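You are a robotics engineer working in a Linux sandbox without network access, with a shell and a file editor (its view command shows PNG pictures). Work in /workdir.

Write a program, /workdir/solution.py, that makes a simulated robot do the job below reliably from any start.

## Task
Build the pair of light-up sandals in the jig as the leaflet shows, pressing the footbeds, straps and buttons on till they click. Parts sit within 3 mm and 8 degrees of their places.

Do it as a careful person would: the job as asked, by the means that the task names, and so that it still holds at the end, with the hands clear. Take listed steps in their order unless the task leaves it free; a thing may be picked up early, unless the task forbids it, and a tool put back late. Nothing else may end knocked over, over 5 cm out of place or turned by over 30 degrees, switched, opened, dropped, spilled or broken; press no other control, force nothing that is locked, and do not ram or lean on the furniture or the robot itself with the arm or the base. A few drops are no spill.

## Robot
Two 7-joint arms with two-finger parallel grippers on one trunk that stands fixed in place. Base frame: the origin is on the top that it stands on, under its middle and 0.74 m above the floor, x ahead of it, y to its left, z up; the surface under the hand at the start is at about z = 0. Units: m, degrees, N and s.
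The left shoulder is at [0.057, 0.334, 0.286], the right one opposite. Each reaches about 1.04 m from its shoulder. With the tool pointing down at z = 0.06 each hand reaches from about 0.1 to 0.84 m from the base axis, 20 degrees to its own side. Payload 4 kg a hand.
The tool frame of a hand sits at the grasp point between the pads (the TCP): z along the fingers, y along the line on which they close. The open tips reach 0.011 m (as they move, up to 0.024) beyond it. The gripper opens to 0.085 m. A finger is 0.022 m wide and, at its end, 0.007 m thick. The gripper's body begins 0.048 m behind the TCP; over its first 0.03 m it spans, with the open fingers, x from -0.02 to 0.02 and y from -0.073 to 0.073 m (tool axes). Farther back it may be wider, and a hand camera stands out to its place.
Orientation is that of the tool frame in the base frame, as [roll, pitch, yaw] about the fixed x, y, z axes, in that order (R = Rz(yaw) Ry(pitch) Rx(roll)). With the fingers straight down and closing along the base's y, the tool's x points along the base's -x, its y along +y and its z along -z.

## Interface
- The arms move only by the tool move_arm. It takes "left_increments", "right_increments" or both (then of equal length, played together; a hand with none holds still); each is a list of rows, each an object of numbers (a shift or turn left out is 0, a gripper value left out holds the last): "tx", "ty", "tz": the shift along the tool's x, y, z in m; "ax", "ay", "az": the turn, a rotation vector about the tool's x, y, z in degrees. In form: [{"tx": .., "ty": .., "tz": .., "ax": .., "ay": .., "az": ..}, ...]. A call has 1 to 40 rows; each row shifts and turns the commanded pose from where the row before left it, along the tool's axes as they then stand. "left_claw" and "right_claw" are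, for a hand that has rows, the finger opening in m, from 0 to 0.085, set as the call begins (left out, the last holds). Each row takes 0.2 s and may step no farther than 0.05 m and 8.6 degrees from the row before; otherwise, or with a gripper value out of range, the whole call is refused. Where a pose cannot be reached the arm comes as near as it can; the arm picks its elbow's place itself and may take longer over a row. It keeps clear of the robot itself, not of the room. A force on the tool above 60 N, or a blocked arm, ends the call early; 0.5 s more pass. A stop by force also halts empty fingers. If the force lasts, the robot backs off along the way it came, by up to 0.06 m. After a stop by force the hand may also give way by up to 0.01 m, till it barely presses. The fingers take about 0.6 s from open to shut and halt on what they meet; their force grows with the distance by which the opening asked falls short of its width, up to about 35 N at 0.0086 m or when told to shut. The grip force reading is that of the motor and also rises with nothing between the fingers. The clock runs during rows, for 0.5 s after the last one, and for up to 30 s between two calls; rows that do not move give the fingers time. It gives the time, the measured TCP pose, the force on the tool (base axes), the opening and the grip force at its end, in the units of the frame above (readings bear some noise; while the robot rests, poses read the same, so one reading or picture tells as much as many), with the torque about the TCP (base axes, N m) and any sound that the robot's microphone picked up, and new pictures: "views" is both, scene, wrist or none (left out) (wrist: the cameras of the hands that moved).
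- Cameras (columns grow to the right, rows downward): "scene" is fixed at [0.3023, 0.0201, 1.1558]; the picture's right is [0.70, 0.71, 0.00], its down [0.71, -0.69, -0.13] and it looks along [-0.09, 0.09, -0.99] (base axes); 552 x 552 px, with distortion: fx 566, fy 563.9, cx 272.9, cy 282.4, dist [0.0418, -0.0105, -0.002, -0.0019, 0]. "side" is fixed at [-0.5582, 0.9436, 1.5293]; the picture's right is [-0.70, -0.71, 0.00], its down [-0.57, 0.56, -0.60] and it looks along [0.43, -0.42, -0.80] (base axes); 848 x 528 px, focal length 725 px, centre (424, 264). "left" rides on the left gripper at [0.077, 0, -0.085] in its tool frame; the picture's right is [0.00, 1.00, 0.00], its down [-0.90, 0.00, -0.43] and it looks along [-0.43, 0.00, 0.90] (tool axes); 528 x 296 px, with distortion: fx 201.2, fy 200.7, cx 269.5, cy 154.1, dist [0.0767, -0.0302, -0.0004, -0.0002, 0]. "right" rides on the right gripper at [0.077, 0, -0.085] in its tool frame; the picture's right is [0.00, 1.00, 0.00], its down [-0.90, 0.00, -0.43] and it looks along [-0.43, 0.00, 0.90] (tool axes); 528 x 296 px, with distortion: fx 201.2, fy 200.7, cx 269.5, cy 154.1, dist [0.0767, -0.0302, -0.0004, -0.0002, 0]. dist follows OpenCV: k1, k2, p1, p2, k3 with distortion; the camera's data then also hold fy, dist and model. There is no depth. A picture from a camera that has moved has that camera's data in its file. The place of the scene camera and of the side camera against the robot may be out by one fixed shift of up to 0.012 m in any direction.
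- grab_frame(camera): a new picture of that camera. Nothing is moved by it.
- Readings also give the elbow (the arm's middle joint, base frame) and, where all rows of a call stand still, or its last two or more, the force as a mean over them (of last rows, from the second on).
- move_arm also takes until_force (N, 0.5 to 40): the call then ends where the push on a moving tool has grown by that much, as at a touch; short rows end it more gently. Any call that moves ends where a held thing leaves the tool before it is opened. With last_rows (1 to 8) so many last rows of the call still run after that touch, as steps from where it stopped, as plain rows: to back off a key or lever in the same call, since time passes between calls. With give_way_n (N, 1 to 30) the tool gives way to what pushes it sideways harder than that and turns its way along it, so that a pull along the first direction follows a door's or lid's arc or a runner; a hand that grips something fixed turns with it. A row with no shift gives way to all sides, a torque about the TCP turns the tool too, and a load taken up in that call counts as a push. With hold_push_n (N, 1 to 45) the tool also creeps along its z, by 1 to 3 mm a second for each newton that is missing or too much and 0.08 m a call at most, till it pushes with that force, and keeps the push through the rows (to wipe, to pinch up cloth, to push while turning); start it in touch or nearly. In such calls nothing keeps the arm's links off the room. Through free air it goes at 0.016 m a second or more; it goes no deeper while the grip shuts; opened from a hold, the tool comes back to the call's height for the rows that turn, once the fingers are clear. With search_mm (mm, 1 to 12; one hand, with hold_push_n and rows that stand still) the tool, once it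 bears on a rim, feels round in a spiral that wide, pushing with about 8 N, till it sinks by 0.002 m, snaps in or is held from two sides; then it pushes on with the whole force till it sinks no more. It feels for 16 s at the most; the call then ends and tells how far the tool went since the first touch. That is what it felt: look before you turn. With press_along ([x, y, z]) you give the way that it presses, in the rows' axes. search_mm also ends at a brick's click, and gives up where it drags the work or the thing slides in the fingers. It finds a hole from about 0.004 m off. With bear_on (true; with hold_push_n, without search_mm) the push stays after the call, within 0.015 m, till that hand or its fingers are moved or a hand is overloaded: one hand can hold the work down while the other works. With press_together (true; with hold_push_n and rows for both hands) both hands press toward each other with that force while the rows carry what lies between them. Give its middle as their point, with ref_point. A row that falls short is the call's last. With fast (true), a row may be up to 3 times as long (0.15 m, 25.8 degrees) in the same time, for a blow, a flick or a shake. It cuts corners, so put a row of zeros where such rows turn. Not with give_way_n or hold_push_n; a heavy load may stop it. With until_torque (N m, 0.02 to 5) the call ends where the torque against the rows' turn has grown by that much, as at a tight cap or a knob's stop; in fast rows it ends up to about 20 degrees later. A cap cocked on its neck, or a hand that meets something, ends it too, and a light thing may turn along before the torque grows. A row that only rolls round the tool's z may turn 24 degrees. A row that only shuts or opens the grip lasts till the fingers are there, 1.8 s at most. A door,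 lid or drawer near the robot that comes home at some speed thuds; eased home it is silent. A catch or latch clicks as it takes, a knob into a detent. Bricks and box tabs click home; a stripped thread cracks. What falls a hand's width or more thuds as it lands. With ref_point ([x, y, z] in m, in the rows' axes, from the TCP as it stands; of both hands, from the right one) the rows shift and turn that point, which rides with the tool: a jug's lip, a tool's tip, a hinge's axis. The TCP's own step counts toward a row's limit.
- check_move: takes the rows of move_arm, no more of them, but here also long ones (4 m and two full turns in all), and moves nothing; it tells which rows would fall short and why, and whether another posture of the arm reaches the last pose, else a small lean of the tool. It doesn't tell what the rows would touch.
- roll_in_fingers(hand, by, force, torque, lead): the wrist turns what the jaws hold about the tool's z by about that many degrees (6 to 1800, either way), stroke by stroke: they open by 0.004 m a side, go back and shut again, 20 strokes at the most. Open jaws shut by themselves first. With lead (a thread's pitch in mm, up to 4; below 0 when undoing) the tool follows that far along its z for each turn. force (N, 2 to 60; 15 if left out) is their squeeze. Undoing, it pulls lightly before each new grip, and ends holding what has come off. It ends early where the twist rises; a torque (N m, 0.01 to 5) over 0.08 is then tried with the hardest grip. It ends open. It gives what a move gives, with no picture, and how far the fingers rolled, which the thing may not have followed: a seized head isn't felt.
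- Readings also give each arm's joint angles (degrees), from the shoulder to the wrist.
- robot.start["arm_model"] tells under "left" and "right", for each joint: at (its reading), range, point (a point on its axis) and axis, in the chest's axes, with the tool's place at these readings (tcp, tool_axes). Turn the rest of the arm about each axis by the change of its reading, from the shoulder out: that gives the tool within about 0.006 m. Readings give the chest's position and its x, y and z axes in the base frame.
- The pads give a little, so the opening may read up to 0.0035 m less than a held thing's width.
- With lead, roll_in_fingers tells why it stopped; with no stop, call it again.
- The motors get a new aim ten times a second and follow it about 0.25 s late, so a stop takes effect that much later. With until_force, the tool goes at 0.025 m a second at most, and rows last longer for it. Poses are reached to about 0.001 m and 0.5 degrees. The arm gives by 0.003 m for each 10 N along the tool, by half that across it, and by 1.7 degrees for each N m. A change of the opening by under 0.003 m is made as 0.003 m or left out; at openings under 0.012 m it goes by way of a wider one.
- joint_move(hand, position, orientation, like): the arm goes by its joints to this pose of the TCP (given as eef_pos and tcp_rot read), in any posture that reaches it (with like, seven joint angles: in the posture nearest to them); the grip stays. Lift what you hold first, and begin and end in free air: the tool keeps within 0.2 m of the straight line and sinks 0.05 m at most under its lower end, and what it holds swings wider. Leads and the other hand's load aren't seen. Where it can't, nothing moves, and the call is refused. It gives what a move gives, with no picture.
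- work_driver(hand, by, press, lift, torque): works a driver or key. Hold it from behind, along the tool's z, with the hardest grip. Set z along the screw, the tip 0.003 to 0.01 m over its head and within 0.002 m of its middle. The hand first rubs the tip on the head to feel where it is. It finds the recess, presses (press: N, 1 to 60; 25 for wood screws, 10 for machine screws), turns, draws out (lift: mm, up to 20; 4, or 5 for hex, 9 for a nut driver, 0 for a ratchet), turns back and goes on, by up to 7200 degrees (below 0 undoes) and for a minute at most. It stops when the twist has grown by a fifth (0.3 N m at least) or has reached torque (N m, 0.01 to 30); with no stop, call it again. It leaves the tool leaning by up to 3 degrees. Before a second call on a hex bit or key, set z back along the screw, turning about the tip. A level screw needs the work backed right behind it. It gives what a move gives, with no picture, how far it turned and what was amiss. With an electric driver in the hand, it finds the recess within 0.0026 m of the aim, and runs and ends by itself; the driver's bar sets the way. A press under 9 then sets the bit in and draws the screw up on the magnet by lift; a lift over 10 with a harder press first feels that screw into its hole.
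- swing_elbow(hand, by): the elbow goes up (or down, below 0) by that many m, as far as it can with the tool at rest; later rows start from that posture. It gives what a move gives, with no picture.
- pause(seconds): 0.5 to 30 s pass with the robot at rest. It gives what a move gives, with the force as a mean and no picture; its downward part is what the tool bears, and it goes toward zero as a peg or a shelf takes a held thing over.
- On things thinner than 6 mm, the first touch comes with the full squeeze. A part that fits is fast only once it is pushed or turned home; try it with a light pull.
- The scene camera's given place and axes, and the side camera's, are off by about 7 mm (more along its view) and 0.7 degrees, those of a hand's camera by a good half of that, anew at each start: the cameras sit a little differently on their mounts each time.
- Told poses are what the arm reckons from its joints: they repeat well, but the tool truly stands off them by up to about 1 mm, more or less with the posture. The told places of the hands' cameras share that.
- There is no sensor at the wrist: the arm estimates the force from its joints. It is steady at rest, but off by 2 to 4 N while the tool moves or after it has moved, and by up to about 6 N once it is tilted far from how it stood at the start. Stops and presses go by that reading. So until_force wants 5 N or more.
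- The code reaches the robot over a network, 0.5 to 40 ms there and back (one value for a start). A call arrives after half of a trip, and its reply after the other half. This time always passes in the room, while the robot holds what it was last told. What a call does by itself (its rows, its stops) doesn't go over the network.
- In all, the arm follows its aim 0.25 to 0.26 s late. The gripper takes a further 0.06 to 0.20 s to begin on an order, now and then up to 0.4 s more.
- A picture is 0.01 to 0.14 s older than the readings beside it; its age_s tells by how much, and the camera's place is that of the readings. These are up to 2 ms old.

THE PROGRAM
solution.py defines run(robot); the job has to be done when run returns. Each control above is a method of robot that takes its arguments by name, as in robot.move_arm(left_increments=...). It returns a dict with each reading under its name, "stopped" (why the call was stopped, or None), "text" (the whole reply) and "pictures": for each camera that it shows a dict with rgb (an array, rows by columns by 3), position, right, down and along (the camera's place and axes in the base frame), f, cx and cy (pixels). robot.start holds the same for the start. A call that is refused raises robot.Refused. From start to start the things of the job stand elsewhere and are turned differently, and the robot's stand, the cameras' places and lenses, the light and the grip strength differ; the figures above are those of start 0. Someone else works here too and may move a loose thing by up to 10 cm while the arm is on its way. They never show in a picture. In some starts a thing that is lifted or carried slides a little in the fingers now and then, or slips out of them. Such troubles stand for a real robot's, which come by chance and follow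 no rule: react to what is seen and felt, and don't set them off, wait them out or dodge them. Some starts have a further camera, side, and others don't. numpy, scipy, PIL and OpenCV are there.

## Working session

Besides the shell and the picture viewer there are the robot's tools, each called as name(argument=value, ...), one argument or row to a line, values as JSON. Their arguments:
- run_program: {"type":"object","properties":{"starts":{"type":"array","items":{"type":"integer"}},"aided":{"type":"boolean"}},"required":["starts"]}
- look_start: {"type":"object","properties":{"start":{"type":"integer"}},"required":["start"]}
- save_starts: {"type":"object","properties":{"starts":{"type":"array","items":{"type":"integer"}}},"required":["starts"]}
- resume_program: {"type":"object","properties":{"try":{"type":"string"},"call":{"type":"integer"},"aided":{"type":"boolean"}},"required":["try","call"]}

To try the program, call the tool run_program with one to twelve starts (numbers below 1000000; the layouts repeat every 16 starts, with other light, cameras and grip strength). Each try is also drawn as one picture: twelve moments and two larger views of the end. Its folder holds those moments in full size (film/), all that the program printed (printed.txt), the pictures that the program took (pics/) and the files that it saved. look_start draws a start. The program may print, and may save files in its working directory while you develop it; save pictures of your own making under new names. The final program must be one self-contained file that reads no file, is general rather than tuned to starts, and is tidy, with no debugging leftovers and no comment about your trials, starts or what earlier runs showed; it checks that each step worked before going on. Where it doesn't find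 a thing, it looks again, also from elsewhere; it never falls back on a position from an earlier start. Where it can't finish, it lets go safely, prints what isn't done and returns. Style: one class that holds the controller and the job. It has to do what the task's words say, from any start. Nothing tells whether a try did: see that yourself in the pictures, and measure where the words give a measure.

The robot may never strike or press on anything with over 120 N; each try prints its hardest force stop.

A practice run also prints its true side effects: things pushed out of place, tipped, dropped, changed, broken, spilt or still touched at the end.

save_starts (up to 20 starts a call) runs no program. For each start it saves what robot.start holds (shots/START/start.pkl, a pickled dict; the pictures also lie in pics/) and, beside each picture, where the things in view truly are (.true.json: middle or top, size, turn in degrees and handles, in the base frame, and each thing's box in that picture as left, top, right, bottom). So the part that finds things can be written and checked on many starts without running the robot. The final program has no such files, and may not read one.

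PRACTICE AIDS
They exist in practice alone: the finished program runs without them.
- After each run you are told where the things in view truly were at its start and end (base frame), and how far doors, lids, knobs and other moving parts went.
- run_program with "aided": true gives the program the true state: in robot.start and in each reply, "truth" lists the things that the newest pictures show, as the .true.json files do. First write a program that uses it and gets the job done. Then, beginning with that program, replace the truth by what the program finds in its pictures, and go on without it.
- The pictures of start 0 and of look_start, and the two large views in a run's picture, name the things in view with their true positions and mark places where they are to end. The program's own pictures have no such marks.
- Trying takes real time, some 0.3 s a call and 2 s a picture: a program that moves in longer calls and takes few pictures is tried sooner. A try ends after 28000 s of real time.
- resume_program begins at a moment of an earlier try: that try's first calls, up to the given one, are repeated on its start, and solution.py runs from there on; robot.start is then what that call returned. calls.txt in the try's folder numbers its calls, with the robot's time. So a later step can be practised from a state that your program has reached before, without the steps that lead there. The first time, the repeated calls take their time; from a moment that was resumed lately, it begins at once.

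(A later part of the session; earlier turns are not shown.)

```bash
cd /workdir; cat src/3_motion.py src/4_vision.py
```

```text
    # ------------------------------------------------------------ kinematics

    def read_arm(self, hand):
        model = self.robot.start["arm_model"][hand]
        chest = np.array(self.robot.start["chest position"])
        arm = dict(at=np.radians(model["at"]), range=np.radians(model["range"]), point=model["point"] + chest,
                   axis=unit(np.array(model["axis"])), tool=frame(model["tcp"] + chest, self.tool(hand)[:3, :3]))
        arm["range"][2] = -1.4, 1.4  # beyond this the shoulder passes its singular posture
        joints, axes, tool = (v[0] for v in self.chain(arm, np.zeros((1, 7))))
        return dict(arm, upright=tool[:3, :3], sign=np.sign([axes[i, 2 - i % 2] for i in range(7)]),
                    shoulder=np.array([*joints[0, :2], joints[1, 2]]),
                    links=np.diff([*joints[[1, 3, 5], 2], tool[2, 3]]))

    @staticmethod
    def chain(arm, q):
        """Places and axes of the joints, and the tool's pose, for many postures."""
        moved, points, axes = np.tile(np.eye(4), (len(q), 1, 1)), [], []
        for i, (point, axis) in enumerate(zip(arm["point"], arm["axis"])):
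            points.append(moved[:, :3, :3] @ point + moved[:, :3, 3])
            axes.append(moved[:, :3, :3] @ axis)
            moved[:, :3, :3] = moved[:, :3, :3] @ turn(axis, np.degrees(q[:, i] - arm["at"][i]))
            moved[:, :3, 3] = points[-1] - moved[:, :3, :3] @ point
        return np.stack(points, 1), np.stack(axes, 1), moved @ arm["tool"]

    def postures(self, hand, tools, swivel, branch):
        """Joint angles for many tool poses, each with its elbow swivel and shoulder branch, and which exist."""
        def zyz(m, sign):
            return (np.arctan2(sign * m[:, 1, 2], sign * m[:, 0, 2]), sign * np.arccos(np.clip(m[:, 2, 2], -1, 1)),
                    np.arctan2(sign * m[:, 2, 1], -sign * m[:, 2, 0]))

        arm = self.arms[hand]
        upper, fore, wrist = arm["links"]
        span = tools[:, :3, 3] - wrist * tools[:, :3, 2] - arm["shoulder"]
        for _ in range(3):
            out, far = unit(span), np.clip(length(span), 0.15, upper + fore - 0.004)[:, None]
            ahead = (upper ** 2 - fore ** 2 + far ** 2) / (2 * far)
            above = unit(Z - out[:, 2:] * out)
            side = np.cos(swivel)[:, None] * above + np.sin(swivel)[:, None] * np.cross(out, above)
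            first = (ahead * out + np.sqrt(upper ** 2 - ahead ** 2) * side) / upper
            second = (far * out - upper * first) / fore
            hinge = unit(np.cross(first, second))
            frames = [np.stack([np.cross(hinge, link), hinge, link], 2) for link in (first, second)]
            hand_turn = frames[1].transpose(0, 2, 1) @ tools[:, :3, :3] @ arm["upright"].T
            q = arm["sign"] * np.stack([*zyz(frames[0], branch), np.arccos(np.clip((first * second).sum(1), -1, 1)),
                                        *zyz(hand_turn, 1)], 1)
            miss = (tools - self.chain(arm, q)[2])[:, :3, 3]
            span = span + miss
        return q, length(miss) < 0.003

    @staticmethod
    def nimbleness(q):
        """Roughly how many radians these postures are from one in which the arm loses a direction of motion."""
        shoulder, wrist = np.sin(q[..., 1]), np.sin(q[..., 5])
        return np.minimum.reduce([np.hypot(shoulder, 0.4 * np.cos(q[..., 2])), np.hypot(shoulder, wrist),
                                  np.hypot(wrist, 0.4 * np.cos(q[..., 4])), 0.7 * abs(q[..., 3])])

    # ------------------------------------------------------------ clearance

    def balls(self, hand, q, opening):
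        """The arm as balls: 6 on the upper arm, 5 on the forearm, then the hand with its camera and load."""
        joints, _, tools = self.chain(self.arms[hand], q)
        share = np.linspace(0, 1, 6)[:, None]
        upper = joints[:, 1:2] * (1 - share) + joints[:, 3:4] * share
        fore = joints[:, 3:4] * (1 - share[1:]) + joints[:, 5:6] * share[1:]
        body = [(0, side * y, z, r) for side in (-1, 1) for y, z, r in ((0.012, -0.045, 0.017), (0.002, -0.011, 0.011))]
        body += [(0, 0, -0.25, 0.042), (0, 0, -0.2, 0.044), (0, 0, -0.15, 0.044), (0, 0, -0.1, 0.04),
                 (0.082, 0, -0.096, 0.022), (0.055, 0, -0.115, 0.02), (-0.04, 0, -0.125, 0.028)]
        for side in (-1, 1):
            body += [(0.05, side * 0.022, -0.165, 0.028), (0, side * 0.05, -0.062, 0.024)]
        if self.held and self.held["hand"] == hand:
            dots = self.held["kind"]["model"]["dots"]
            body += [(*dot, 0.002) for dot in carry(self.held["grip"], dots[::len(dots) // 16 + 1])]
        body, opening = np.array(body), np.reshape(opening, (-1, 1, 1))
        centres = np.tile(body[:, :3], (len(q), 1, 1))
        centres[:, :4] += np.sign(body[:4, :3]) * Y * opening / 2 + Z * tip_reach(opening)
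        centres = centres @ tools[:, :3, :3].transpose(0, 2, 1) + tools[:, None, :3, 3]
        radii = np.r_[0.06, 0.05, 0.047, 0.047, 0.05, 0.062, 0.046, 0.044, 0.04, 0.04, 0.052, body[:, 3]]
        return np.concatenate([upper, fore, centres], 1), radii

    def room_gap(self, points, columns=SIDES):
        """Distance from the walls, the leaflet, the boxes behind it, the camera pole and the arms' columns."""
        across, ahead, z = np.moveaxis(carry(inv(self.jig), points), -1, 0)
        along, behind, _ = np.moveaxis(carry(inv(self.leaflet), points), -1, 0)
        before = carry(frame(rot=turn(X, -LEAFLET_TILT)), np.stack([along, behind, z], -1))[..., 2]
        leaflet = np.maximum.reduce([before - 0.008, abs(along) - 0.222, z - 0.275])
        gaps = [0.615 - across, 0.48 - ahead, leaflet, np.maximum(0.31 - ahead, z - 0.13),
                segment_distance(points, -0.05 * Z, 0.04 * Z) - 0.05,
                segment_distance(points, (-0.06, 0, 0.09), (0.05, 0, 0.09)) - 0.033,
                segment_distance(points, (0.016, 0, 0.1), (-0.2, 0, 0.9)) - 0.022]
        shoulders = [self.arms[hand]["shoulder"] for hand in columns]
        return np.minimum.reduce(gaps + [segment_distance(points, top * [1, 1, 0], top) - 0.048 for top in shoulders])

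    def clearance(self, hand, q, opening, floor):
        """Least distance of each posture from the room, a level floor, itself and the other arm at rest."""
        centres, radii = self.balls(hand, q, opening)
        other = self.other(hand)
        gaps = np.c_[self.room_gap(centres[:, :9], [other]), self.room_gap(centres[:, 9:])]
        others, other_radii = self.resting[other]
        gaps = np.minimum.reduce([gaps, centres[..., 2] - floor,
                                  (length(centres[:, :, None] - others[0]) - other_radii).min(2) - 0.005])
        own = length(centres[:, 10:, None] - centres[:, None, :3]) - radii[:3]
        gaps[:, 10:] = np.minimum(gaps[:, 10:], own.min(2))
        return (gaps - radii)[:, 1:].min(1)

    def rank(self, hand, paths, opening, floor=-0.05):
        """For each path of tool poses: its cost, infinite if the arm can't follow it, and the posture to begin in."""
        paths, opening = np.array(paths), np.broadcast_to(opening, len(paths))
        swivels = np.radians([0, -12, 12, -26, 26, -42, 42, -60, 60])
        index, swivel, branch = (v.ravel() for v in np.meshgrid(np.arange(len(paths)), swivels, [1, -1]))
        cost, first, limits = 1.5 * swivel ** 2, None, self.arms[hand]["range"]
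        costs, starts = np.full(len(paths), np.inf), np.zeros((len(paths), 7))
        for step in range(paths.shape[1]):
            q, keep = self.postures(hand, paths[index, step], swivel, branch)
            first = q if first is None else first
            slack = np.degrees(np.minimum(q - limits[:, 0], limits[:, 1] - q))
            keep &= (slack.min(1) > 2) & (slack[:, ::2].min(1) > 8) & (abs(q - first).max(1) < 1.2)
            keep &= self.nimbleness(q) > 0.14
            gap = np.zeros(len(q))
            if keep.any():
                gap[keep] = self.clearance(hand, q[keep], opening[index[keep]], floor)
            keep &= gap > 0.006
            if not keep.any():
                return costs, starts
            cost = cost + 0.5 * (6 * np.exp(-gap.clip(0) / 0.01) + np.exp(-slack.min(1).clip(0) / 5)
                                 + 3 * np.exp(-self.nimbleness(q) / 0.12))
            index, swivel, branch, first, cost = (v[keep] for v in (index, swivel, branch, first, cost))
        cost = cost + 0.05 * abs(first - self.joints(hand)).sum(1)
        order = np.argsort(-cost)
        costs[index[order]], starts[index[order]] = cost[order], first[order]
        return costs, starts

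    def route(self, hand, goal, direct):
        """Postures that lead to the goal by straight joint moves through free air, or None."""
        arm, start, opening = self.arms[hand], self.joints(hand), self.opening(hand)
        ends = self.clearance(hand, np.array([start, goal]), opening, TRAVEL_FLOOR - 0.02)

        def free(a, b):
            q = np.linspace(a, b, int(abs(b - a).max() / 0.05) + 3)
            places, need = self.chain(arm, q)[2][:, :3, 3], np.full(len(q), 0.02)
            if (segment_distance(places, places[0], places[-1] + 1e-6).max() > 0.16
                    or places[:, 2].min() < places[[0, -1], 2].min() - 0.035
                    or self.nimbleness(q).min() < min(0.22, self.nimbleness(q[[0, -1]]).min() - 0.01)):
                return False
            for end, gap in zip((start, goal), ends):
                need = np.minimum(need, gap - 0.004 + 0.02 * abs(q - end)[:, :6].max(1))
            return (self.clearance(hand, q, opening, TRAVEL_FLOOR - 0.02) >= need).all()

        if direct and free(start, goal):
            return [goal]
        spread = np.array([0.5, 0.35, 0.4, 0.35, 0.3, 0.3, 0.6])
        heads, tails = [], []
        for attempt in range(800):
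            via = start + self.random.uniform() * (goal - start)
            via = np.clip(via + self.random.normal(0, spread) * min(0.15 + attempt / 100, 1.5),
                          arm["range"][:, 0] + 0.1, arm["range"][:, 1] - 0.1)
            if (self.nimbleness(via) < 0.25 or self.chain(arm, via[None])[2][0, 2, 2] > -0.5
                    or self.clearance(hand, via[None], opening, TRAVEL_FLOOR)[0] < 0.02):
                continue
            head, tail = free(start, via), free(via, goal)
            if head and tail:
                return [via, goal]
            if attempt > 40 and (head or tail):
                for far in (tails if head else heads)[-6:]:
                    if free(via, far):
                        return [via, far, goal] if head else [far, via, goal]
                (heads if head else tails).append(via)
        return None

    # ------------------------------------------------------------ moving

    @staticmethod
    def other(hand):
        return SIDES[1 - SIDES.index(hand)]

    def tool(self, hand):
        rot = Rotation.from_euler("xyz", self.reading[hand + "_tcp_rot"], degrees=True).as_matrix()
        return frame(self.reading[hand + "_eef_pos"], rot)

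    def joints(self, hand):
        return np.radians(self.reading[hand + "_joint angles"])

    def opening(self, hand):
        return min(max(self.reading[hand + "_gripper_width"], 0.0), OPEN)

    def note(self, *words):
        print(f"[{self.reading['time']:.0f} s]", *words)

    def arrive(self, hand, pose):
        """Take in the end of a move to this pose; gives the reason if it was stopped, raises if the load is gone."""
        self.aim[hand] = self.tool(hand) if self.reading["stopped"] else pose
        self.clicked |= any(sound in str(self.reading.get("heard")) for sound in ("snap", "click"))
        if self.held:
            self.feel_load()
            if "left the tool" in str(self.reading["stopped"]):
                raise RuntimeError("it has slid in the fingers")
        return self.reading["stopped"]

    def travel(self, hand, tool, posture):
        """Go through free air to a tool pose in the given posture; tells whether the arm got there."""
        if self.active not in (None, hand):
            self.park(self.active)
        self.active = hand
        for attempt in range(2):
            way = self.route(hand, posture, direct=attempt == 0)
            if way is None:
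                break
            try:
                for q, pose in zip(way, [*self.chain(self.arms[hand], np.array(way))[2][:-1], tool]):
                    self.reading = self.robot.joint_move(
                        hand=hand, position=pose[:3, 3].tolist(), like=np.degrees(q).tolist(),
                        orientation=Rotation.from_matrix(pose[:3, :3]).as_euler("xyz", degrees=True).tolist())
                    if self.arrive(hand, pose):
                        raise RuntimeError("the arm was stopped on its way: " + self.reading["stopped"])
                return True
            except self.robot.Refused:
                continue
        return False

    def reach(self, hands, paths, extra=0.0, floor=-0.05, openings=None):
        """Travel to the start of the cheapest path that one of the hands can follow; gives hand and path or None."""
        options = []
        for hand, more in zip(hands, np.broadcast_to(extra, (len(hands), len(paths)))):
            costs, starts = self.rank(hand, paths, self.opening(hand) if openings is None else openings, floor)
            costs = costs + more + 0.4 * (hand != self.active)
            options += [(costs[i], hand, i, starts[i]) for i in np.flatnonzero(np.isfinite(costs))]
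        for _, hand, index, posture in sorted(options, key=lambda option: option[0])[:12]:
            if openings is not None and self.clearance(hand, posture[None], self.opening(hand), floor)[0] < 0.01:
                self.move(hand, claw=min(openings[index], self.opening(hand)), rest=3)
            if self.travel(hand, paths[index][0], posture):
                return hand, index
        return None

    def park(self, hand):
        """Hold the hand high in front of its own column, out of the other arm's way."""
        base = self.arms[hand]["shoulder"] * [1, 1, 0]
        spots = [[frame(base + turn(Z, bearing) @ [ahead, 0, height], down(bearing + 180, lean))]
                 for ahead, height, lean in ((0.385, 0.66, 50), (0.27, 0.45, 0)) for bearing in (0, -20, 20)]
        self.reach([hand], spots, extra=2 * np.arange(len(spots)))
        self.resting[hand] = self.balls(hand, self.joints(hand)[None], OPEN)
        self.active = None

    def play(self, hand, poses, claw=None, **how):
        """Take the commanded pose through these poses, one row each; gives the reason if the call was stopped."""
        rows = []
        for last, pose in zip([self.aim[hand], *poses], poses):
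            step = twist(inv(last) @ pose)
            rows.append(dict(zip(("tx", "ty", "tz", "ax", "ay", "az"), [*step[:3], *np.degrees(step[3:])])))
        how[hand + "_increments"] = [{key: float(value) for key, value in row.items()} for row in rows]
        if claw is not None:
            how[hand + "_claw"] = float(np.clip(claw, 0, OPEN))
        self.reading = self.robot.move_arm(**how)
        return self.arrive(hand, poses[-1])

    def move(self, hand, goal=None, step=0.02, rest=0, **how):
        """Take the commanded pose to the goal along a straight line, then stand still for `rest` rows."""
        start = self.aim[hand]
        way = np.zeros(6) if goal is None else twist(inv(start) @ goal)
        count = min(math.ceil(max(length(way[:3]) / step, length(way[3:]) / 0.1, 1)), 40 - rest)
        poses = [start @ nudge(way * (k + 1) / count) for k in range(count)]
        return self.play(hand, poses + poses[-1:] * rest, **how)

    def lag(self, hand):
        """How far the tool is held up above its commanded pose."""
        return (self.tool(hand) - self.aim[hand])[2, 3]

    def sink(self, hand, goal):
        """Go down to the goal in small steps, steering by the readings; tells whether nothing held the tool up."""
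        height = (self.aim[hand] - goal)[2, 3]
        count = max(round(height / 0.0016), 1)
        for _ in range(count):
            miss = twist(inv(self.tool(hand)) @ goal) * [1, 1, 0, 0, 0, 1]
            self.move(hand, raised(self.aim[hand] @ nudge(0.6 * miss.clip(-0.005, 0.005)), -height / count))
            if self.lag(hand) > 0.0019:
                return False
        return True

    # ------------------------------------------------------------ pictures

    @staticmethod
    def told_camera(picture):
        axes = np.array([picture[key] for key in ("right", "down", "along")], float).T
        return frame(picture["position"], Rotation.from_matrix(axes).as_matrix())

    def as_view(self, name, picture):
        rgb = picture["rgb"].astype(np.float32)
        flat = rgb[:int(len(rgb) * 0.6):3, ::3].reshape(-1, 3)
        grey = flat[(np.ptp(flat, axis=1) < 0.25 * flat.max(1)) & (flat.min(1) > 50) & (flat.max(1) < 235)]
        cast = np.median(grey / grey.mean(1, keepdims=True), axis=0) if len(grey) > 500 else np.ones(3)
        view = dict(name=name, rgb=(rgb / cast).astype(np.float32), hiders=[], camera=self.told_camera(picture),
                    focal=np.array([picture["f"], picture.get("fy", picture["f"])]),
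                    centre=np.array([picture["cx"], picture["cy"]]), dist=np.array(picture.get("dist", [0.0] * 5)))
        if name in SIDES:
            tool = self.tool(name)
            view.update(tool=tool, camera=tool @ self.mount[name], hiders=[(finger_shape(self.opening(name)), tool)])
            if self.held and self.held["hand"] == name:
                view["hiders"].append((self.held["model"], tool @ self.held["grip"]))
        return view

    def look(self, camera):
        return self.as_view(camera, self.robot.grab_frame(camera=camera)["pictures"][camera])

    @staticmethod
    def pixels(view, points):
        """Picture coordinates of points given in the camera's frame."""
        x, y = np.moveaxis(points[..., :2] / np.maximum(points[..., 2:], 1e-3), -1, 0)
        k1, k2, p1, p2, _ = view["dist"]
        r2 = np.minimum(x * x + y * y, 2.5)
        gain = 1 + k1 * r2 + k2 * r2 ** 2
        u = x * gain + 2 * p1 * x * y + p2 * (r2 + 2 * x * x)
        v = y * gain + p1 * (r2 + 2 * y * y) + 2 * p2 * x * y
        return np.stack([u, v], -1) * view["focal"] + view["centre"]

    def project(self, view, points):
        return self.pixels(view, carry(inv(view["camera"]), points))

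    def on_level(self, view, spots, z):
        """The points at height z that these spots of the picture show."""
        rays = np.zeros((*spots.shape[:-1], 3)) + Z
        for _ in range(8):
            rays[..., :2] += (spots - self.pixels(view, rays)) / view["focal"]
        rays, eye = rays @ view["camera"][:3, :3].T, view["camera"][:3, 3]
        return eye + rays * (z - eye[2]) / np.minimum(rays[..., 2:], -0.05)

    def sample(self, view, image, points):
        """What the image, which goes with this view, has at these points of the room."""
        return cv2.remap(np.float32(image), np.float32(self.project(view, points))[None], None, cv2.INTER_NEAREST)[0]

    @staticmethod
    def likeness(rgb, paint):
        """From 0 to 1: how well each colour fits the paint."""
        hue, span, least = PAINTS[paint]
        hsv = cv2.cvtColor(rgb.reshape(-1, 1, 3), cv2.COLOR_RGB2HSV).reshape(rgb.shape)
        saturation = hsv[..., 1] * hsv[..., 2] / (hsv[..., 2] + 15)
        return (np.clip(0.5 + (span - abs(wrap(hsv[..., 0] - hue))) / 6, 0, 1)
                * np.clip(0.5 + (saturation - least) / 0.25, 0, 1))

    @staticmethod
    def facing(quads):
        normal = np.cross(quads[:, 2] - quads[:, 0], quads[:, 3] - quads[:, 1])
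        return (normal * quads.mean(1)).sum(1) < -1e-14

    def draw(self, view, things, window=None, zoom=1):
        """Label picture of (model, pose) pairs; window is (left, top, width, height)."""
        left, top, width, height = window or (0, 0, *view["rgb"].shape[1::-1])
        canvas = np.zeros((height * zoom, width * zoom), np.uint8)
        quads = np.concatenate([carry(inv(view["camera"]) @ pose, model["quads"]) for model, pose in things])
        labels = np.concatenate([model["labels"] for model, _ in things])
        shown = np.flatnonzero(self.facing(quads) & (quads[..., 2].min(1) > 0.005))
        corners = (self.pixels(view, quads).clip(-3000, 3000) - [left - 0.5, top - 0.5]) * zoom - 0.5
        corners = np.round(corners * 16).astype(np.int32)
        for i in shown[np.argsort(-length(quads[shown].mean(1)))]:
            cv2.fillConvexPoly(canvas, corners[i], int(labels[i]), shift=4)
        return canvas

    # ------------------------------------------------------------ fitting models to edges

    @staticmethod
    def first_hit(quads, labels, rays):
        """Label and depth of the nearest face along each ray; all in the camera's frame, rays at unit depth."""
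        corners = np.concatenate([quads[:, [0, 1, 2]], quads[:, [0, 2, 3]]])
        solid = abs(np.linalg.det(corners)) > 1e-13
        if not solid.any():
            return np.zeros(len(rays), int), np.full(len(rays), np.inf)
        inverse = inv(corners[solid]).astype(np.float32)
        a, b, c = (rays.astype(np.float32) @ inverse[:, :, k].T for k in range(3))
        nearness = (a + b + c) * ((a >= 0) & (b >= 0) & (c >= 0))
        nearest, most = nearness.argmax(1), nearness.max(1)
        return np.where(most > 0, np.tile(labels, 2)[solid][nearest], 0), 1 / np.maximum(most, 1e-6)

    def outline(self, view, model, pose, others):
        """Points on the edges that the model shows, their directions, and the labels on their two sides.

        The poses of the model and of the others, which may hide it, are in the camera's frame."""
        quads, labels = carry(pose, model["quads"]), model["labels"]
        front = self.facing(quads)
        drawn = (front & (labels != HIDDEN))[:, None] & (~front[model["twins"]]
                                                         | (labels[model["twins"]] < labels[:, None]))
        lines = np.stack([model["quads"], np.roll(model["quads"], -1, 1)], 2)[drawn]
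        lines, solid_count = np.concatenate([lines, model["rims"]]), len(lines)
        ends = carry(pose, lines)
        spans = length(np.diff(self.pixels(view, ends), axis=1)[:, 0]) * (ends[..., 2].min(1) > 0.02)
        marks = np.r_[0, np.cumsum(np.minimum(spans, 400))]
        stations = np.arange(0.7, marks[-1], max(1.5, marks[-1] / 450))
        which = np.searchsorted(marks, stations) - 1
        share = ((stations - marks[which]) / np.diff(marks)[which])[:, None]
        points = lines[which, 0] * (1 - share) + lines[which, 1] * share
        along = unit(lines[which, 1] - lines[which, 0])
        seen, ahead = carry(pose, points), carry(pose, points + 1e-4 * along)
        rays = seen / seen[:, 2:]
        across = np.cross(unit(ahead / ahead[:, 2:] - rays), Z) / view["focal"][0]
        quads, labels = [quads[front]], [labels[front]]
        for other, other_pose in others:
            faces = carry(other_pose, other["quads"])
            quads.append(faces[self.facing(faces)])
            labels.append(np.full(len(quads[-1]), HIDDEN))
        probes = np.concatenate([rays + k * across for k in (0.03, -0.03, 1.6, -1.6)])
        hit, depth = (v.reshape(4, -1) for v in self.first_hit(np.concatenate(quads), np.concatenate(labels), probes))
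        is_rim, covered = which >= solid_count, depth < seen[:, 2] - 0.0007
        keep = ~covered[:2].any(0) & ~(covered & (hit == HIDDEN)).any(0)
        hit[hit == HIDDEN] = 0
        keep &= np.where(is_rim, ~covered.any(0), (hit[0] != hit[1]) & (hit[0] == hit[2]) & (hit[1] == hit[3]))
        at = self.pixels(view, seen)
        keep &= ((at > 3) & (at < np.array(view["rgb"].shape[1::-1]) - 4)).all(1)
        sides = np.where(is_rim, [[LABELS.index("dark")], [0]], hit[:2]).T
        return points[keep], along[keep], sides[keep]

    def match(self, view, model, pose, others, radius):
        """Find the model's edges in the picture, at most radius pixels from where this pose puts them."""
        points, along, sides = self.outline(view, model, pose, others)
        at = self.pixels(view, carry(pose, points))
        tangent = unit(self.pixels(view, carry(pose, points + 1e-4 * along)) - at)
        normal = np.c_[-tangent[:, 1], tangent[:, 0]]
        if not len(points):
            return points, at, normal, 0
        steps = np.arange(-radius - 2, radius + 2.1, 0.5)
        spots = (at[:, None] + steps[:, None] * normal[:, None]).astype(np.float32)
        profile = sum(cv2.remap(view["rgb"], spots + np.float32(k * tangent[:, None]), None, cv2.INTER_CUBIC,
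                                borderMode=cv2.BORDER_REPLICATE) for k in (-0.7, 0, 0.7)).clip(0) / 3
        grey = profile.mean(2)
        shade, tint = np.log(grey + 12), profile - grey[..., None]
        sharpness, chroma = abs(grey[:, 2:] - grey[:, :-2]), length(tint[:, 2:] - tint[:, :-2])
        strength = np.zeros_like(grey[:, 4:-4])
        for code in set(sides.ravel()) - {0}:
            for side, sign in ((0, 1), (1, -1)):
                rows = sides[:, side] == code
                if LABELS[code] not in PAINTS:
                    rows &= sides.max(1) < HIDDEN
                    rise = shade[rows, 5:-3] - shade[rows, 3:-5]
                    strength[rows] = rise * sign * (5 if LABELS[code] == "dark" else -5)
                elif rows.any():
                    fit = self.likeness(profile[rows], LABELS[code])
                    step = np.clip(sign * (fit[:, 1:-7] - fit[:, 7:-1]), 0, 1)
                    strength[rows] = np.maximum(strength[rows], step * chroma[rows, 3:-3] / 25)
                    sharpness[rows] = chroma[rows]
        peaks = np.where(sharpness[:, 3:-3] >= np.maximum(sharpness[:, 2:-4], sharpness[:, 4:-2]), strength, 0)
        best = (np.sqrt(peaks.clip(0)) * np.exp(-0.5 * (steps[4:-4] / radius) ** 2)).argmax(1)
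        rows = np.arange(len(best))
        before, peak, after = (sharpness[rows, best + k] for k in (2, 3, 4))
        offset = steps[best + 4] + 0.25 * (after - before) / np.maximum(2 * peak - before - after, 1e-6)
        found = peaks[rows, best] > 0.25
        return points[found], (at + offset[:, None] * normal)[found], normal[found], len(points)

    def adjust(self, scene, sigma, radii):
        """Parameters at which the scene's edges meet those in the pictures, and the share of its edges that do.

        scene(parameters) lists (view, camera, model, pose, others); sigma is how far each parameter may stray."""
        delta = np.zeros(len(sigma))
        for radius in radii:
            matches = [self.match(view, model, inv(camera) @ pose, [(m, inv(camera) @ p) for m, p in others], radius)
                       for view, camera, model, pose, others in scene(delta)]
            count = sum(len(points) for points, *_ in matches)
            if count < 6:
                return delta, 0.0

            def misses(d):
                return np.concatenate([
                    ((self.pixels(view, carry(inv(camera) @ pose, points)) - at) * normal).sum(1)
                    for (view, camera, _, pose, _), (points, at, normal, _) in zip(scene(d), matches)])

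            now, change = misses(delta), np.zeros(len(sigma))
            slopes = np.stack([(misses(delta + 1e-5 * axis) - now) / 1e-5 for axis in np.eye(len(sigma))], 1)
            for scale in (0.6, 0.4, 0.25, 0.18, 0.18, 0.18):
                weight = 500 * len(matches) / max(count, 40) / (1 + ((now + slopes @ change) / (scale * radius)) ** 2)
                change = -np.linalg.solve((slopes.T * weight) @ slopes + np.diag(sigma ** -2),
                                          (slopes.T * weight) @ now + delta / sigma ** 2)
            delta = delta + change
        return delta, (abs(misses(delta)) < 0.7).sum() / sum(expected for *_, expected in matches)

    def fit(self, view, model, pose, spread, radii=(5, 3, 2), pivot=None, others=()):
        """Pose at which the model meets the picture, and how well it does.

        spread is how far it may shift (mm) and turn (degrees), along and about the axes of the pivot."""
        pivot = frame(pose[:3, 3]) if pivot is None else pivot
        rest, others = inv(pivot) @ pose, [*others, *(hider for hider in view["hiders"] if hider[0] is not model)]
        sigma = np.r_[np.array(spread[:3]) / 1000, np.radians(spread[3:])] + 1e-7
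        delta, quality = self.adjust(lambda d: [(view, view["camera"], model, pivot @ nudge(d) @ rest, others)],
                                     sigma, radii)
        return pivot @ nudge(delta) @ rest, quality
```

```bash
cd /workdir; cat src/5_find.py
```

```text
    # ------------------------------------------------------------ finding the jig

    def spot_jig(self, view):
        """The jig's rough pose in this picture and its score: a dark plate with two light nests."""
        cell = 0.004
        xs, ys = np.arange(-0.1, 0.65, cell), np.arange(-0.6, 0.6, cell)
        grid = np.stack([*np.meshgrid(xs, ys), np.full((len(ys), len(xs)), JIG_TOP / 1000)], -1)
        rgb = cv2.remap(view["rgb"], self.project(view, grid).astype(np.float32), None, cv2.INTER_LINEAR)
        grey = rgb.max(2)
        seen = grey > 0
        if seen.mean() < 0.05:
            return 0.0, None
        dark = np.clip(3.6 - 5 * grey / np.median(grey[seen]), -1, 1) * seen
        best = 0.0, None
        for yaw in range(-102, -77, 3):
            def area(outline):
                corners = level(outline, 0) @ turn(Z, yaw).T / (1000 * cell) + 50
                return cv2.fillPoly(np.zeros((101, 101), np.float32), [np.int32(np.round(corners[:, :2]))], 1)

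            plate, around = area(oblong(*np.multiply(JIG_HALF, 2))), area(oblong(*np.multiply(JIG_HALF, 2.3)))
            nests = sum(area(sole_outline(side) + [x, 0]) for side, x in NEST_X.items())
            pattern = sum(weight * mask / mask.sum() for weight, mask in
                          ((0.5, plate - nests), (-0.3, nests), (-0.2, around - plate)))
            score = cv2.filter2D(dark, -1, pattern, borderType=cv2.BORDER_CONSTANT)
            row, column = np.unravel_index(score.argmax(), score.shape)
            if score.max() > best[0]:
                best = float(score.max()), frame([xs[column], ys[row], 0], yaw=yaw)
        return best

    def vantage(self, hands, target, distance, bearing, slant=0):
        """A picture of the target from a wrist camera that has a free sight of it, best at this bearing and lean."""
        paths, costs = [], []
        for hand in hands:
            if self.opening(hand) < 0.06 and self.clearance(hand, self.joints(hand)[None], OPEN, 0.05)[0] > 0.005:
                self.move(hand, claw=OPEN, rest=2)
        for yaw, lean, back in itertools.product(range(-180, 180, 30), (0, 15, -25), (0, 0.04)):
            tool = frame(rot=down(yaw, lean))
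            sight = tool[:3, :3] @ turn(Y, -15) @ Z
            if (self.room_gap(target - np.outer(np.arange(0.03, distance + back, 0.02), sight)) > 0).all():
                tool[:3, 3] = target - (distance + back) * sight - (tool @ CAMERA)[:3, 3]
                paths.append([tool])
                costs.append(abs(lean - slant) / 40 + abs(wrap(yaw - bearing)) / 30 + 40 * back)
        reached = paths and self.reach(hands, paths, np.array(costs), TRAVEL_FLOOR - 0.02)
        return self.look(reached[0]) if reached else None

    def find_jig(self, views):
        for attempt in range(5):
            score, pose = best_of([self.spot_jig(view) for view in views])
            self.jig = frame([0.22, 0, 0], yaw=-90) if pose is None else pose
            self.leaflet = self.jig @ frame(0.11 * Y)
            if score > 0.4:
                return
            view = self.vantage(["left"], np.array([0.15, 0.15 * (-1) ** attempt, 0]), 0.5, 45 * attempt)
            views = [self.look("scene")] + [view] * (view is not None)
        raise RuntimeError("the jig isn't to be seen")

    def learn_mount(self, hand, views):
        """How the hand's camera really sits and where the jig is, from the fingers and the jig in these views."""
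        def fingers(mount):
            return [(view, view["tool"] @ mount, *view["hiders"][0], []) for view in views]

        def everything(mount, jig):
            return fingers(mount) + [(view, view["tool"] @ mount, self.jig_model, jig, view["hiders"]) for view in views]

        results = []
        for shift in 0.005 * np.vstack([np.zeros(3), np.eye(3), -np.eye(3), 2 * Z, -2 * Z]):
            guess = self.mount[hand] @ frame(shift)
            delta, quality = self.adjust(lambda d: fingers(guess @ nudge(d)), np.repeat([0.008, 0.002], 3), (12, 6, 3, 2))
            results.append((quality, guess @ nudge(delta)))
        mount, results = best_of(results)[1], []
        sigma = np.array([0.003] * 3 + [0.015] * 3 + [0.01, 0.01, 0.002, 1e-6, 1e-6, 0.1])
        for view in views:
            jig = self.spot_jig(dict(view, camera=view["tool"] @ mount))[1]
            jig = self.jig if jig is None else jig
            delta, quality = self.adjust(lambda d: everything(mount @ nudge(d[:6]), jig @ nudge(d[6:])), sigma,
                                         (8, 8, 5, 3, 2))
            results.append((quality, mount @ nudge(delta[:6]), jig @ nudge(delta[6:])))
        return best_of(results)

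    def spot_leaflet(self, views):
        """The score and pose of the leaflet's stand by its print in these views; the origin is under its front edge."""
        sheet, shades, results = leaflet_print(), [], []
        for view in views:
            free = ~self.silhouette(view, view["hiders"], 15) if view["hiders"] else np.ones(view["rgb"].shape[:2])
            shades.append(np.float32(np.dstack([np.log(cv2.blur(view["rgb"].mean(2), (3, 3)) + 10) * free, free])))
        plane = 0.005 * np.stack([*np.meshgrid(np.arange(-58, 68), np.arange(60)), np.zeros((60, 126))], -1)
        for ahead, yaw in itertools.product(np.arange(0.11, 0.3, 0.004), range(-14, 15, 2)):
            pose, ink, count = self.jig @ frame([0, ahead, 0], yaw=yaw), 0, 0.1
            points = carry(pose @ frame(rot=turn(X, LEAFLET_TILT)), plane)
            for view, shade in zip(views, shades):
                flat = cv2.remap(shade, np.float32(self.project(view, points)), None, cv2.INTER_LINEAR)
                around = cv2.blur(flat, (19, 17))
                ink += (around[..., 0] / (around[..., 1] + 1e-4) * flat[..., 1] - flat[..., 0]).clip(-0.4, 0.4)
                count += flat[..., 1]
            scores = cv2.matchTemplate(ink / np.sqrt(count), sheet, cv2.TM_CCOEFF_NORMED)[0]
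            results.append((scores.max(), pose @ frame((0.005 * scores.argmax() - 0.08) * X)))
        return best_of(results)

    def find_leaflet(self, views):
        """Place the leaflet by these views, or else by new ones; gives the views that it took."""
        for bearing in (0, 90, -90, 0):
            score, pose = self.spot_leaflet(views)
            if score > 0.33:
                self.leaflet = pose
                return views
            view = self.vantage(SIDES, carry(self.jig, np.array([0.02, 0.15, 0.29])), 0.2, bearing)
            views = views + [view] * (view is not None)
        raise RuntimeError("the leaflet isn't to be seen")

    def calibrate(self, hand):
        """Learn how the hand's camera sits from pictures of the jig, and give those pictures."""
        views = []
        for bearings in ((0, 100, -100), (50, -50, 180)):
            views += filter(None, [self.vantage([hand], self.jig[:3, 3], 0.25, bearing) for bearing in bearings])
            quality, mount, jig = self.learn_mount(hand, views) if views else (0, None, None)
            if quality > (0.75 if len(views) < 4 else 0.5):
                self.mount[hand], self.jig = mount, jig
                return [dict(view, camera=view["tool"] @ mount) for view in views]
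        raise RuntimeError(f"the {hand} hand's camera doesn't make out the jig")

    # ------------------------------------------------------------ finding the parts

    @staticmethod
    def coloured(view, family):
        """Where the picture has the colours of this family, and the tint of each spot."""
        low, high, least, _ = FAMILIES[family]
        hue, saturation, value = np.moveaxis(cv2.cvtColor(view["rgb"], cv2.COLOR_RGB2HSV), 2, 0)
        saturation = saturation * value / (value + 15)
        tint = np.dstack([np.cos(np.radians(hue)), np.sin(np.radians(hue)), 0 * hue])
        tint *= np.clip((saturation - 0.1) / 0.4, 0, 1)[..., None]
        return ((hue - low) % 360 < (high - low) % 360) & (saturation > least), tint

    @staticmethod
    def darkness(view, covered):
        """From 0 to 1: how much darker than the ground around it each grey spot is."""
        grey = view["rgb"].max(2)
        plain = (np.ptp(view["rgb"], axis=2) < 0.15 * grey + 8) & ~covered
        bench = np.float32(plain & (grey > 0.6 * np.median(np.append(grey[~covered], 0))))
        around = cv2.blur(grey * bench, (61, 61)) / (cv2.blur(bench, (61, 61)) + 1e-3)
        return np.clip(0.5 + 4 * (0.62 - grey / (around + 1)), 0, 1) * plain

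    def patches(self, view, mask, covered):
        """The mask's patches that lie whole on the bench; those close together count as one."""
        _, ids, _, middles = cv2.connectedComponentsWithStats(cv2.dilate(np.uint8(mask), np.ones((5, 5))))
        ids, edge = ids * mask, np.pad(covered[1:-1, 1:-1], 1, constant_values=True)
        eye, groups, areas = view["camera"][:3, 3], [], np.bincount(ids.ravel())
        for i in sorted(range(1, len(areas)), key=lambda i: -areas[i]):
            place = self.on_level(view, middles[i], 0.01)
            across, ahead, _ = carry(inv(self.jig), place)
            if areas[i] > 3 and abs(across) < 0.65 and -0.38 < ahead < 0.35 and length(place - eye) < 0.55:
                near = [members for first, members in groups if length(first - place) < 0.016]
                near[0].append(i) if near else groups.append((place, [i]))
        for place, members in groups:
            patch = np.isin(ids, members)
            if not (patch & edge).any() and self.room_gap(np.linspace(place, eye, 20)).min() > -0.015:
                yield patch

    @staticmethod
    def cut_out(view, tint, patch, weight=1.0):
        """A window around the patch, with the tints in it and how much each of its spots counts."""
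        left, top, width, height = cv2.boundingRect(np.uint8(patch))
        pad = max(width, height) // 3 + 4
        window = (left - pad, top - pad, width + 2 * pad, height + 2 * pad)
        image = np.dstack([tint * cv2.dilate(np.uint8(patch), np.ones((3, 3)))[..., None], np.ones(patch.shape) * weight])
        image = cv2.blur(cv2.warpAffine(np.float32(image), np.c_[np.eye(2), -np.array(window[:2])], window[2:]), (2, 2))
        return dict(view=view, window=window, seen=image[..., :3], weight=image[..., 3:])

    def lay_over(self, cut, model, pose, centred=False):
        """How well the model's colours cover those in the cut-out; if centred, it is first shifted onto them."""
        view, window, seen = cut["view"], cut["window"], cut["seen"]
        labels = self.draw(view, [(model, pose)], window, int(np.clip(200 // max(window[2:]), 1, 4)))
        drawn = cv2.blur(cv2.resize(TINTS[labels], window[2:], interpolation=cv2.INTER_AREA), (3, 3))
        if length(drawn * cut["weight"]).sum() < 1:
            return 0.0, pose
        if centred:
            ours, theirs = (middle_of(length(image)) + window[:2] for image in (drawn * cut["weight"], seen))
            drawn = cv2.warpAffine(drawn, np.c_[np.eye(2), theirs - ours], window[2:])
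            z = carry(pose, model["dots"].mean(0))[2]
            pose = frame(np.subtract(*self.on_level(view, np.array([theirs, ours]), z))) @ pose
        drawn *= cut["weight"]
        return 1 - 1.5 * length(drawn - seen).sum() / (length(drawn) + length(seen)).sum(), pose

    def recognise(self, view, kinds, tint, patch):
        """(score, kind, pose) for each of these kinds that may be what makes the patch."""
        cut, extent = self.cut_out(view, tint, patch), cv2.boundingRect(np.uint8(patch))[2:]
        for kind in kinds:
            model, turns, guesses, tried = kind["model"], kind["period"] > 30, [], np.zeros(0)
            place = self.on_level(view, middle_of(np.float32(patch)), model["dots"][:, 2].mean()) * [1, 1, 0]
            for yaw in range(0, kind["period"], 12) if turns else [0]:
                pose = frame(place, yaw=yaw) @ frame(-model["dots"].mean(0) * [1, 1, 0])
                size = np.ptp(self.project(view, carry(pose, model["dots"][::3])), axis=0)
                if (abs(size - extent) < 0.3 * size.max() + 3).all():
                    guesses.append(self.lay_over(cut, model, pose, centred=True))
            for overlap, pose in sorted(guesses, key=lambda guess: -guess[0]):
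                if overlap > 0.15 and len(tried) < 3 and (abs(wrap(heading(pose) - tried, kind["period"])) > 20).all():
                    tried = np.append(tried, heading(pose))
                    pose, quality = self.fit(view, model, pose, (5, 5, 0, 0, 0, 15 * turns), (4, 3, 2))
                    yield (2 * self.lay_over(cut, model, pose)[0] + quality) / 3, kind, pose

    def recognise_outsole(self, view, kinds, patch):
        """(score, kind, pose) for each outsole whose round pocket may be this patch."""
        place = self.on_level(view, middle_of(np.float32(patch)), 0.01) * [1, 1, 0]
        scale = view["focal"][0] / length(place - view["camera"][:3, 3])
        if not 0.012 < math.sqrt(patch.sum()) / scale < 0.045:
            return
        spots = np.array([(x, y, BED_FLOOR) for y in (-20, -11, -2, -50, -62) for x in (-18, 0, 18)]) / 1000
        guesses = []
        for yaw in range(0, 360, 4):
            pose = frame(place, yaw=yaw) @ frame([0, -0.0415, 0])
            at = np.float32(self.project(view, carry(pose, spots))).reshape(-1, 3, 2)
            grey = cv2.remap(view["rgb"], at, None, cv2.INTER_LINEAR).min(2)
            guesses.append(((grey[:, ::2].min(1) - grey[:, 1]).mean() / (grey.mean() + 20), pose))
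        contrast, pose = best_of(guesses)
        for kind in kinds if contrast > 0.3 else []:
            fitted, quality = self.fit(view, kind["model"], pose, (5, 5, 0, 0, 0, 8), (6, 4, 3, 2))
            yield quality, kind, fitted

    def silhouette(self, view, things, grow):
        return cv2.dilate(np.uint8(self.draw(view, things) > 0), np.ones((grow, grow))) > 0

    def open_bench(self, view):
        """Where the picture looks onto the bench, rather than the leaflet, a column or the room."""
        spots = np.stack(np.meshgrid(*(np.arange(1.5, size, 4) for size in view["rgb"].shape[1::-1])), -1)
        places = self.on_level(view, spots, 0.008)
        across, ahead, _ = np.moveaxis(carry(inv(self.jig), places), -1, 0)
        clear = (self.room_gap(places) > -0.008) & (across > -0.6) & (ahead > -0.35)
        return cv2.resize(np.float32(clear), view["rgb"].shape[1::-1]) > 0.5

    def detect(self, view):
        """The loose parts that this picture shows."""
        covered, parts = self.silhouette(view, view["hiders"], 7), []
        known = covered | self.silhouette(view, [(self.jig_model["plate"], self.jig), *self.bodies(self.built())], 3)
        for family, (*_, enough) in FAMILIES.items():
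            kinds = [kind for kind in self.kinds.values() if kind["family"] == family]
            mask, tint = self.coloured(view, family)
            mask &= covered | ~known
            if family == "dark":
                things = self.bodies([part for part in parts + self.loose if part["kind"]["family"] != family])
                dark = self.darkness(view, known | self.silhouette(view, things + view["hiders"], 3))
                mask, tint = dark > 0.5, dark[..., None] * Z
            for patch in self.patches(view, mask, covered):
                results = list(self.recognise_outsole(view, kinds, patch) if family == "brown"
                               else self.recognise(view, kinds, tint, patch))
                if results and best_of(results)[0] > enough:
                    score, kind, pose = best_of(results)
                    worth = score - length((pose - view["camera"])[:3, 3]) - 0.5 * (family == "dark")
                    parts.append(dict(kind=kind, pose=pose, worth=worth))
        return parts

    # ------------------------------------------------------------ keeping stock

    @staticmethod
    def bodies(parts):
        return [(part["kind"]["model"], part["pose"]) for part in parts]

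    def built(self):
        return [part for sandal in self.sandals.values() for part in sandal.values()]

    @staticmethod
    def overlap(a, b):
        """Whether the middle of one part lies on the other."""
        dots = [np.float32(carry(part["pose"], part["kind"]["model"]["dots"][::4])[:, :2]) for part in (a, b)]
        return length((a["pose"] - b["pose"])[:2, 3]) < 0.12 and any(
            cv2.pointPolygonTest(cv2.convexHull(p), q.mean(0).tolist(), True) > -0.008 for p, q in (dots, dots[::-1]))

    def take_stock(self, view):
        """Merge the parts in this picture into the list of loose ones, mark that piece of bench as seen, and give them.

        While a part is known to have fallen, nothing new is taken at first sight: it may lie any way up."""
        parts = self.detect(view)
        for part in parts:
            olds = [old for old in self.loose if self.overlap(old, part)]
            if all(part["worth"] > old["worth"] - 0.1 for old in olds) and (olds or not self.fallen):
                self.loose = [old for old in self.loose if not self.overlap(old, part)] + [part]
        cells, eye = carry(self.jig, self.cells), view["camera"][:3, 3]
        free = ~self.silhouette(view, view["hiders"] + self.bodies(self.built()), 25)
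        odd = np.max([self.likeness(view["rgb"], paint) for paint in PAINTS if paint != "brown"], axis=0) > 0.7
        odd &= free & self.open_bench(view) & ~self.silhouette(view, view["hiders"] + self.bodies(self.loose), 7)
        odd = self.sample(view, cv2.dilate(cv2.erode(np.uint8(odd), np.ones((3, 3))), np.ones((21, 21))), cells)
        free = self.sample(view, np.pad(free[15:-15, 15:-15], 15), cells)
        near = np.clip((0.5 - length(cells - eye)) / 0.2, 0, 1)
        near *= self.room_gap(np.linspace(cells + 0.01 * Z, eye, 12)).min(0) > 0
        self.unseen = np.maximum(self.unseen * (1 - 0.9 * free * near), 3 * odd * near * self.interest)
        return parts

    def forget(self, part):
        self.loose = [other for other in self.loose if other is not part]

    def lose(self, place, fallen=False):
        """The part being worked on is somewhere around this place."""
        self.last_place = place * [1, 1, 0]
        self.fallen |= fallen
        around = np.exp(-(length(carry(self.jig, self.cells) - self.last_place) / 0.15) ** 2)
        self.unseen, self.interest = self.unseen + 2 * around, np.maximum(self.interest, around)

    def search(self):
        """Look at the piece of bench that is least known, the nearer to the last place the better; gives the view."""
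        cells = carry(self.jig, self.cells)
        self.unseen *= self.room_gap(cells) > 0
        near = np.exp(-(length(cells[:, None] - cells) / 0.09) ** 2)
        best = (near @ self.unseen * (self.unseen > 0) * np.exp(-length(cells - self.last_place) / 0.5)).argmax()
        self.unseen *= 1 - 0.5 * near[best]
        self.interest *= 1 - 0.7 * near[best]
        view = self.vantage(SIDES, cells[best], 0.29, self.random.uniform(-180, 180))
        if view is not None:
            self.take_stock(view)
        return view

    def stock(self, kind):
        """The likeliest loose parts of this kind, as many as are still needed, and whether that is all of them."""
        count = sum(name == kind["name"] for _, name in self.todo())
        parts = sorted((part for part in self.loose if part["kind"] is kind), key=lambda part: -part["worth"])
        return parts[:count], len(parts) >= count

    def survey(self):
        """Look over the bench till all the parts have been seen."""
        self.last_place = self.jig[:3, 3]
        for _ in range(24):
            if self.unseen.max() < 1.5 and all(self.stock(kind)[1] for kind in self.kinds.values()):
                break
            view = self.search()
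            self.last_place = self.last_place if view is None else view["camera"][:3, 3] * [1, 1, 0]

    def find(self, kind):
        """The loose part of this kind that is nearest to the last place; None if there is none."""
        studied = []
        for _ in range(30):
            if self.stock(kind)[1] and not self.fallen:
                break
            view = self.search()
            if view is not None and (self.fallen or not self.stock(kind)[1]):
                clues = [clue for clue in self.clues(view, kind) if sum(length(clue - old) < 0.03 for old in studied) < 2]
                if clues:
                    studied.append(clues[0])
                    self.study(kind, clues[0])
        self.fallen = False
        return min(self.stock(kind)[0], key=lambda part: length(part["pose"][:3, 3] - self.last_place), default=None)

    # ------------------------------------------------------------ finding a part that lies any way up

    def traces(self, view, kind):
        """The tints in the picture that a stray part of this kind would explain, and how much each spot counts."""
        parts = self.loose + self.built()
        alike = [(part["kind"]["colours"], part["pose"]) for part in parts if part["kind"]["family"] == kind["family"]]
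        clear = self.open_bench(view) & ~self.silhouette(view, view["hiders"] + alike, 7)
        behind = self.silhouette(view, view["hiders"] + self.bodies(parts), 3)
        mask, tint = self.coloured(view, kind["family"])
        if kind["family"] == "dark":
            plate = np.uint8(self.silhouette(view, [(self.jig_model["plate"], self.jig)], 1) & ~behind)
            grounds = [clear & (cv2.erode(ground, np.ones((5, 5))) > 0) for ground in (plate, 1 - plate)]
            dark, clear = sum(self.darkness(view, ~ground) for ground in grounds), grounds[0] | grounds[1]
            mask, tint = cv2.morphologyEx(np.uint8(dark > 0.5), cv2.MORPH_OPEN, np.ones((4, 4))) > 0, dark[..., None] * Z
        mask &= clear
        return tint * mask[..., None], np.where(behind & ~mask, 0.4, 1) * clear

    def clues(self, view, kind):
        """Places at which this picture shows traces of a stray part of this kind, the likeliest first."""
        strength, eye, found = length(self.traces(view, kind)[0]), view["camera"][:3, 3], []
        if kind["paints"]:
            strength *= np.max([self.likeness(view["rgb"], paint) for paint in kind["paints"]], axis=0)
        count, ids = cv2.connectedComponents(cv2.dilate(np.uint8(strength > 0.3), np.ones((7, 7))))
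        for i in range(1, count):
            place = self.on_level(view, middle_of(np.float32(strength * (ids == i))), 0.012)
            area = strength[ids == i].sum() * (length(place - eye) / view["focal"][0]) ** 2
            if area > 3e-5 and length(place - eye) < 0.45:
                found.append((min(area, 3e-4) * math.exp(-length(place - self.last_place) / 0.15), place))
        return [place for _, place in sorted(found, key=lambda clue: -clue[0])]

    def guess_poses(self, kind, cuts, centre):
        """Poses at which the part's colours cover those in the cut-outs: the best for each of several ways up."""
        def overlap(pose, centred=False):
            return np.mean([self.lay_over(cut, kind["colours"], pose @ origin, centred)[0] for cut in cuts])

        origin, guesses = frame(-kind["colours"]["dots"].mean(0)), []
        for up in itertools.product((0, 1, -1), repeat=3):
            if any(up) and math.degrees(math.atan2(up[1], up[0])) % 360 < kind["period"]:
                rot = Rotation.align_vectors([Z], [up])[0].as_matrix()
                poses = [frame(centre, turn(Z, yaw) @ rot) for yaw in range(0, 360, 20)]
                guesses.append(best_of([(overlap(pose, True) + 0.03 * (up == (0, 0, 1)), pose) for pose in poses]))
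        for _, pose in sorted(guesses, key=lambda guess: -guess[0])[:6]:
            score = overlap(pose)
            for size in (2, 2, 1, 1, 1, 0.5, 0.5):
                for step in np.diag(np.repeat([0.002, 0.1], 3)) * size:
                    for moved in (pose @ nudge(step), pose @ nudge(-step)):
                        score, pose = best_of([(score, pose), (overlap(moved), moved)])
            yield pose @ origin

    def cut_around(self, kind, views, place):
        """The middle of the traces that these pictures show near this place, and cut-outs of those traces."""
        size, traces, cuts = length(kind["model"]["dots"] - kind["middle"]).max(), [], []
        grid, votes = place * [1, 1, 0] + 0.003 * np.mgrid[-16:17, -16:17, 1:24].reshape(3, -1).T, 0
        for view in views:
            traces.append((*self.traces(view, kind), view["focal"][0] / length(place - view["camera"][:3, 3])))
            votes += np.sqrt(self.sample(view, cv2.GaussianBlur(length(traces[-1][0]), None, traces[-1][2] * size / 2), grid))
        for view, (tint, weight, scale) in zip(views, traces):
            around = np.stack(np.meshgrid(*map(np.arange, weight.shape[::-1])), -1) - self.project(view, grid[votes.argmax()])
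            patch = (length(tint) > 0) & (length(around) < scale * (1.5 * size + 0.005))
            if length(tint)[patch].sum() > 20:
                cuts.append(self.cut_out(view, tint, patch, weight))
        return grid[votes.argmax()], cuts

    def hole_darkness(self, views, pose):
        """How much darker than its rim the middle of a button's underside looks, if it lies in this pose."""
        points = carry(pose, level(np.vstack([circle(0.001, 8), circle(0.0054, 8)]), 0))
        shades = [np.median(self.sample(view, view["rgb"].max(2), points).reshape(2, -1), axis=1) for view in views
                  if unit(pose[:3, 3] - view["camera"][:3, 3]) @ pose[:3, 2] > 0.3]
        return max((1 - hole / (rim + 1) for hole, rim in shades), default=0.35)

    def locate(self, kind, views, place, guesses):
        """The score and the pose of a stray part of this kind, from pictures of it from several sides."""
        def doubt(pose):
            return max(twin[2, :3] @ self.doubted for twin in twins(kind, pose)) > 0.9

        (centre, cuts), pivot, results = self.cut_around(kind, views, place), frame(kind["middle"]), [(0.0, None)]
        others = self.bodies([part for part in self.loose + self.built() if length(part["pose"][:3, 3] - centre) < 0.15])
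        flip = pivot @ frame(rot=turn(Y, 180)) @ inv(pivot)
        for guess in [*guesses, *self.guess_poses(kind, cuts, centre)] if len(cuts) > 1 else []:
            def scene(delta):
                return [(cut["view"], cut["view"]["camera"], kind["model"], guess @ pivot @ nudge(delta) @ inv(pivot),
                         others + cut["view"]["hiders"]) for cut in cuts]

            delta, quality = self.adjust(scene, np.repeat([0.003, 0.1], 3), (6, 4, 3, 2))
            pose = scene(delta)[0][3]
            overlap = np.mean([self.lay_over(cut, kind["colours"], pose)[0] for cut in cuts])
            if "stud" in kind:
                pose = max(pose, pose @ flip, key=lambda pose: self.hole_darkness(views, pose) - 0.2 * doubt(pose))
            if "reversible" in kind and pose[2, 2] < 0:
                pose = pose @ flip
            flat = abs(pose[2, :3]).max() > 0.985 and abs(carry(pose, kind["model"]["dots"])[:, 2].min()) < 0.003
            results.append(((2 * overlap + quality) / 3 + 0.01 * pose[2, 2] + 0.04 * flat - 0.06 * doubt(pose), pose))
        return best_of(results)

    def study(self, kind, place):
        """Look at this place from three sides, and take a part of this kind into stock however it lies there."""
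        bearing, distance = self.random.uniform(0, 120), 0.18 + 0.4 * np.ptp(kind["model"]["dots"])
        views = [view for k in range(3) if (view := self.vantage(SIDES, place, distance, bearing + 120 * k, -25))]
        guesses = [part["pose"] for view in views for part in self.take_stock(view) if part["kind"] is kind]
        score, pose = self.locate(kind, views, place, guesses) if len(views) > 1 else (0.0, None)
        if score > 0.42:
            pose = raised(pose, -carry(pose, kind["model"]["dots"])[:, 2].min(initial=0))
            centre = middle(kind, pose)
            if pose[2, 2] > 0.98 and centre[2] < kind["middle"][2] + 0.004:
                pose = frame(centre * [1, 1, 0], yaw=heading(pose)) @ frame(-kind["middle"] * [1, 1, 0])
            self.loose.append(dict(kind=kind, pose=pose, worth=1.0 if on_bench(pose) else 2.0))
            self.last_place, self.fallen, self.doubted = centre * [1, 1, 0], False, 0 * Z
```

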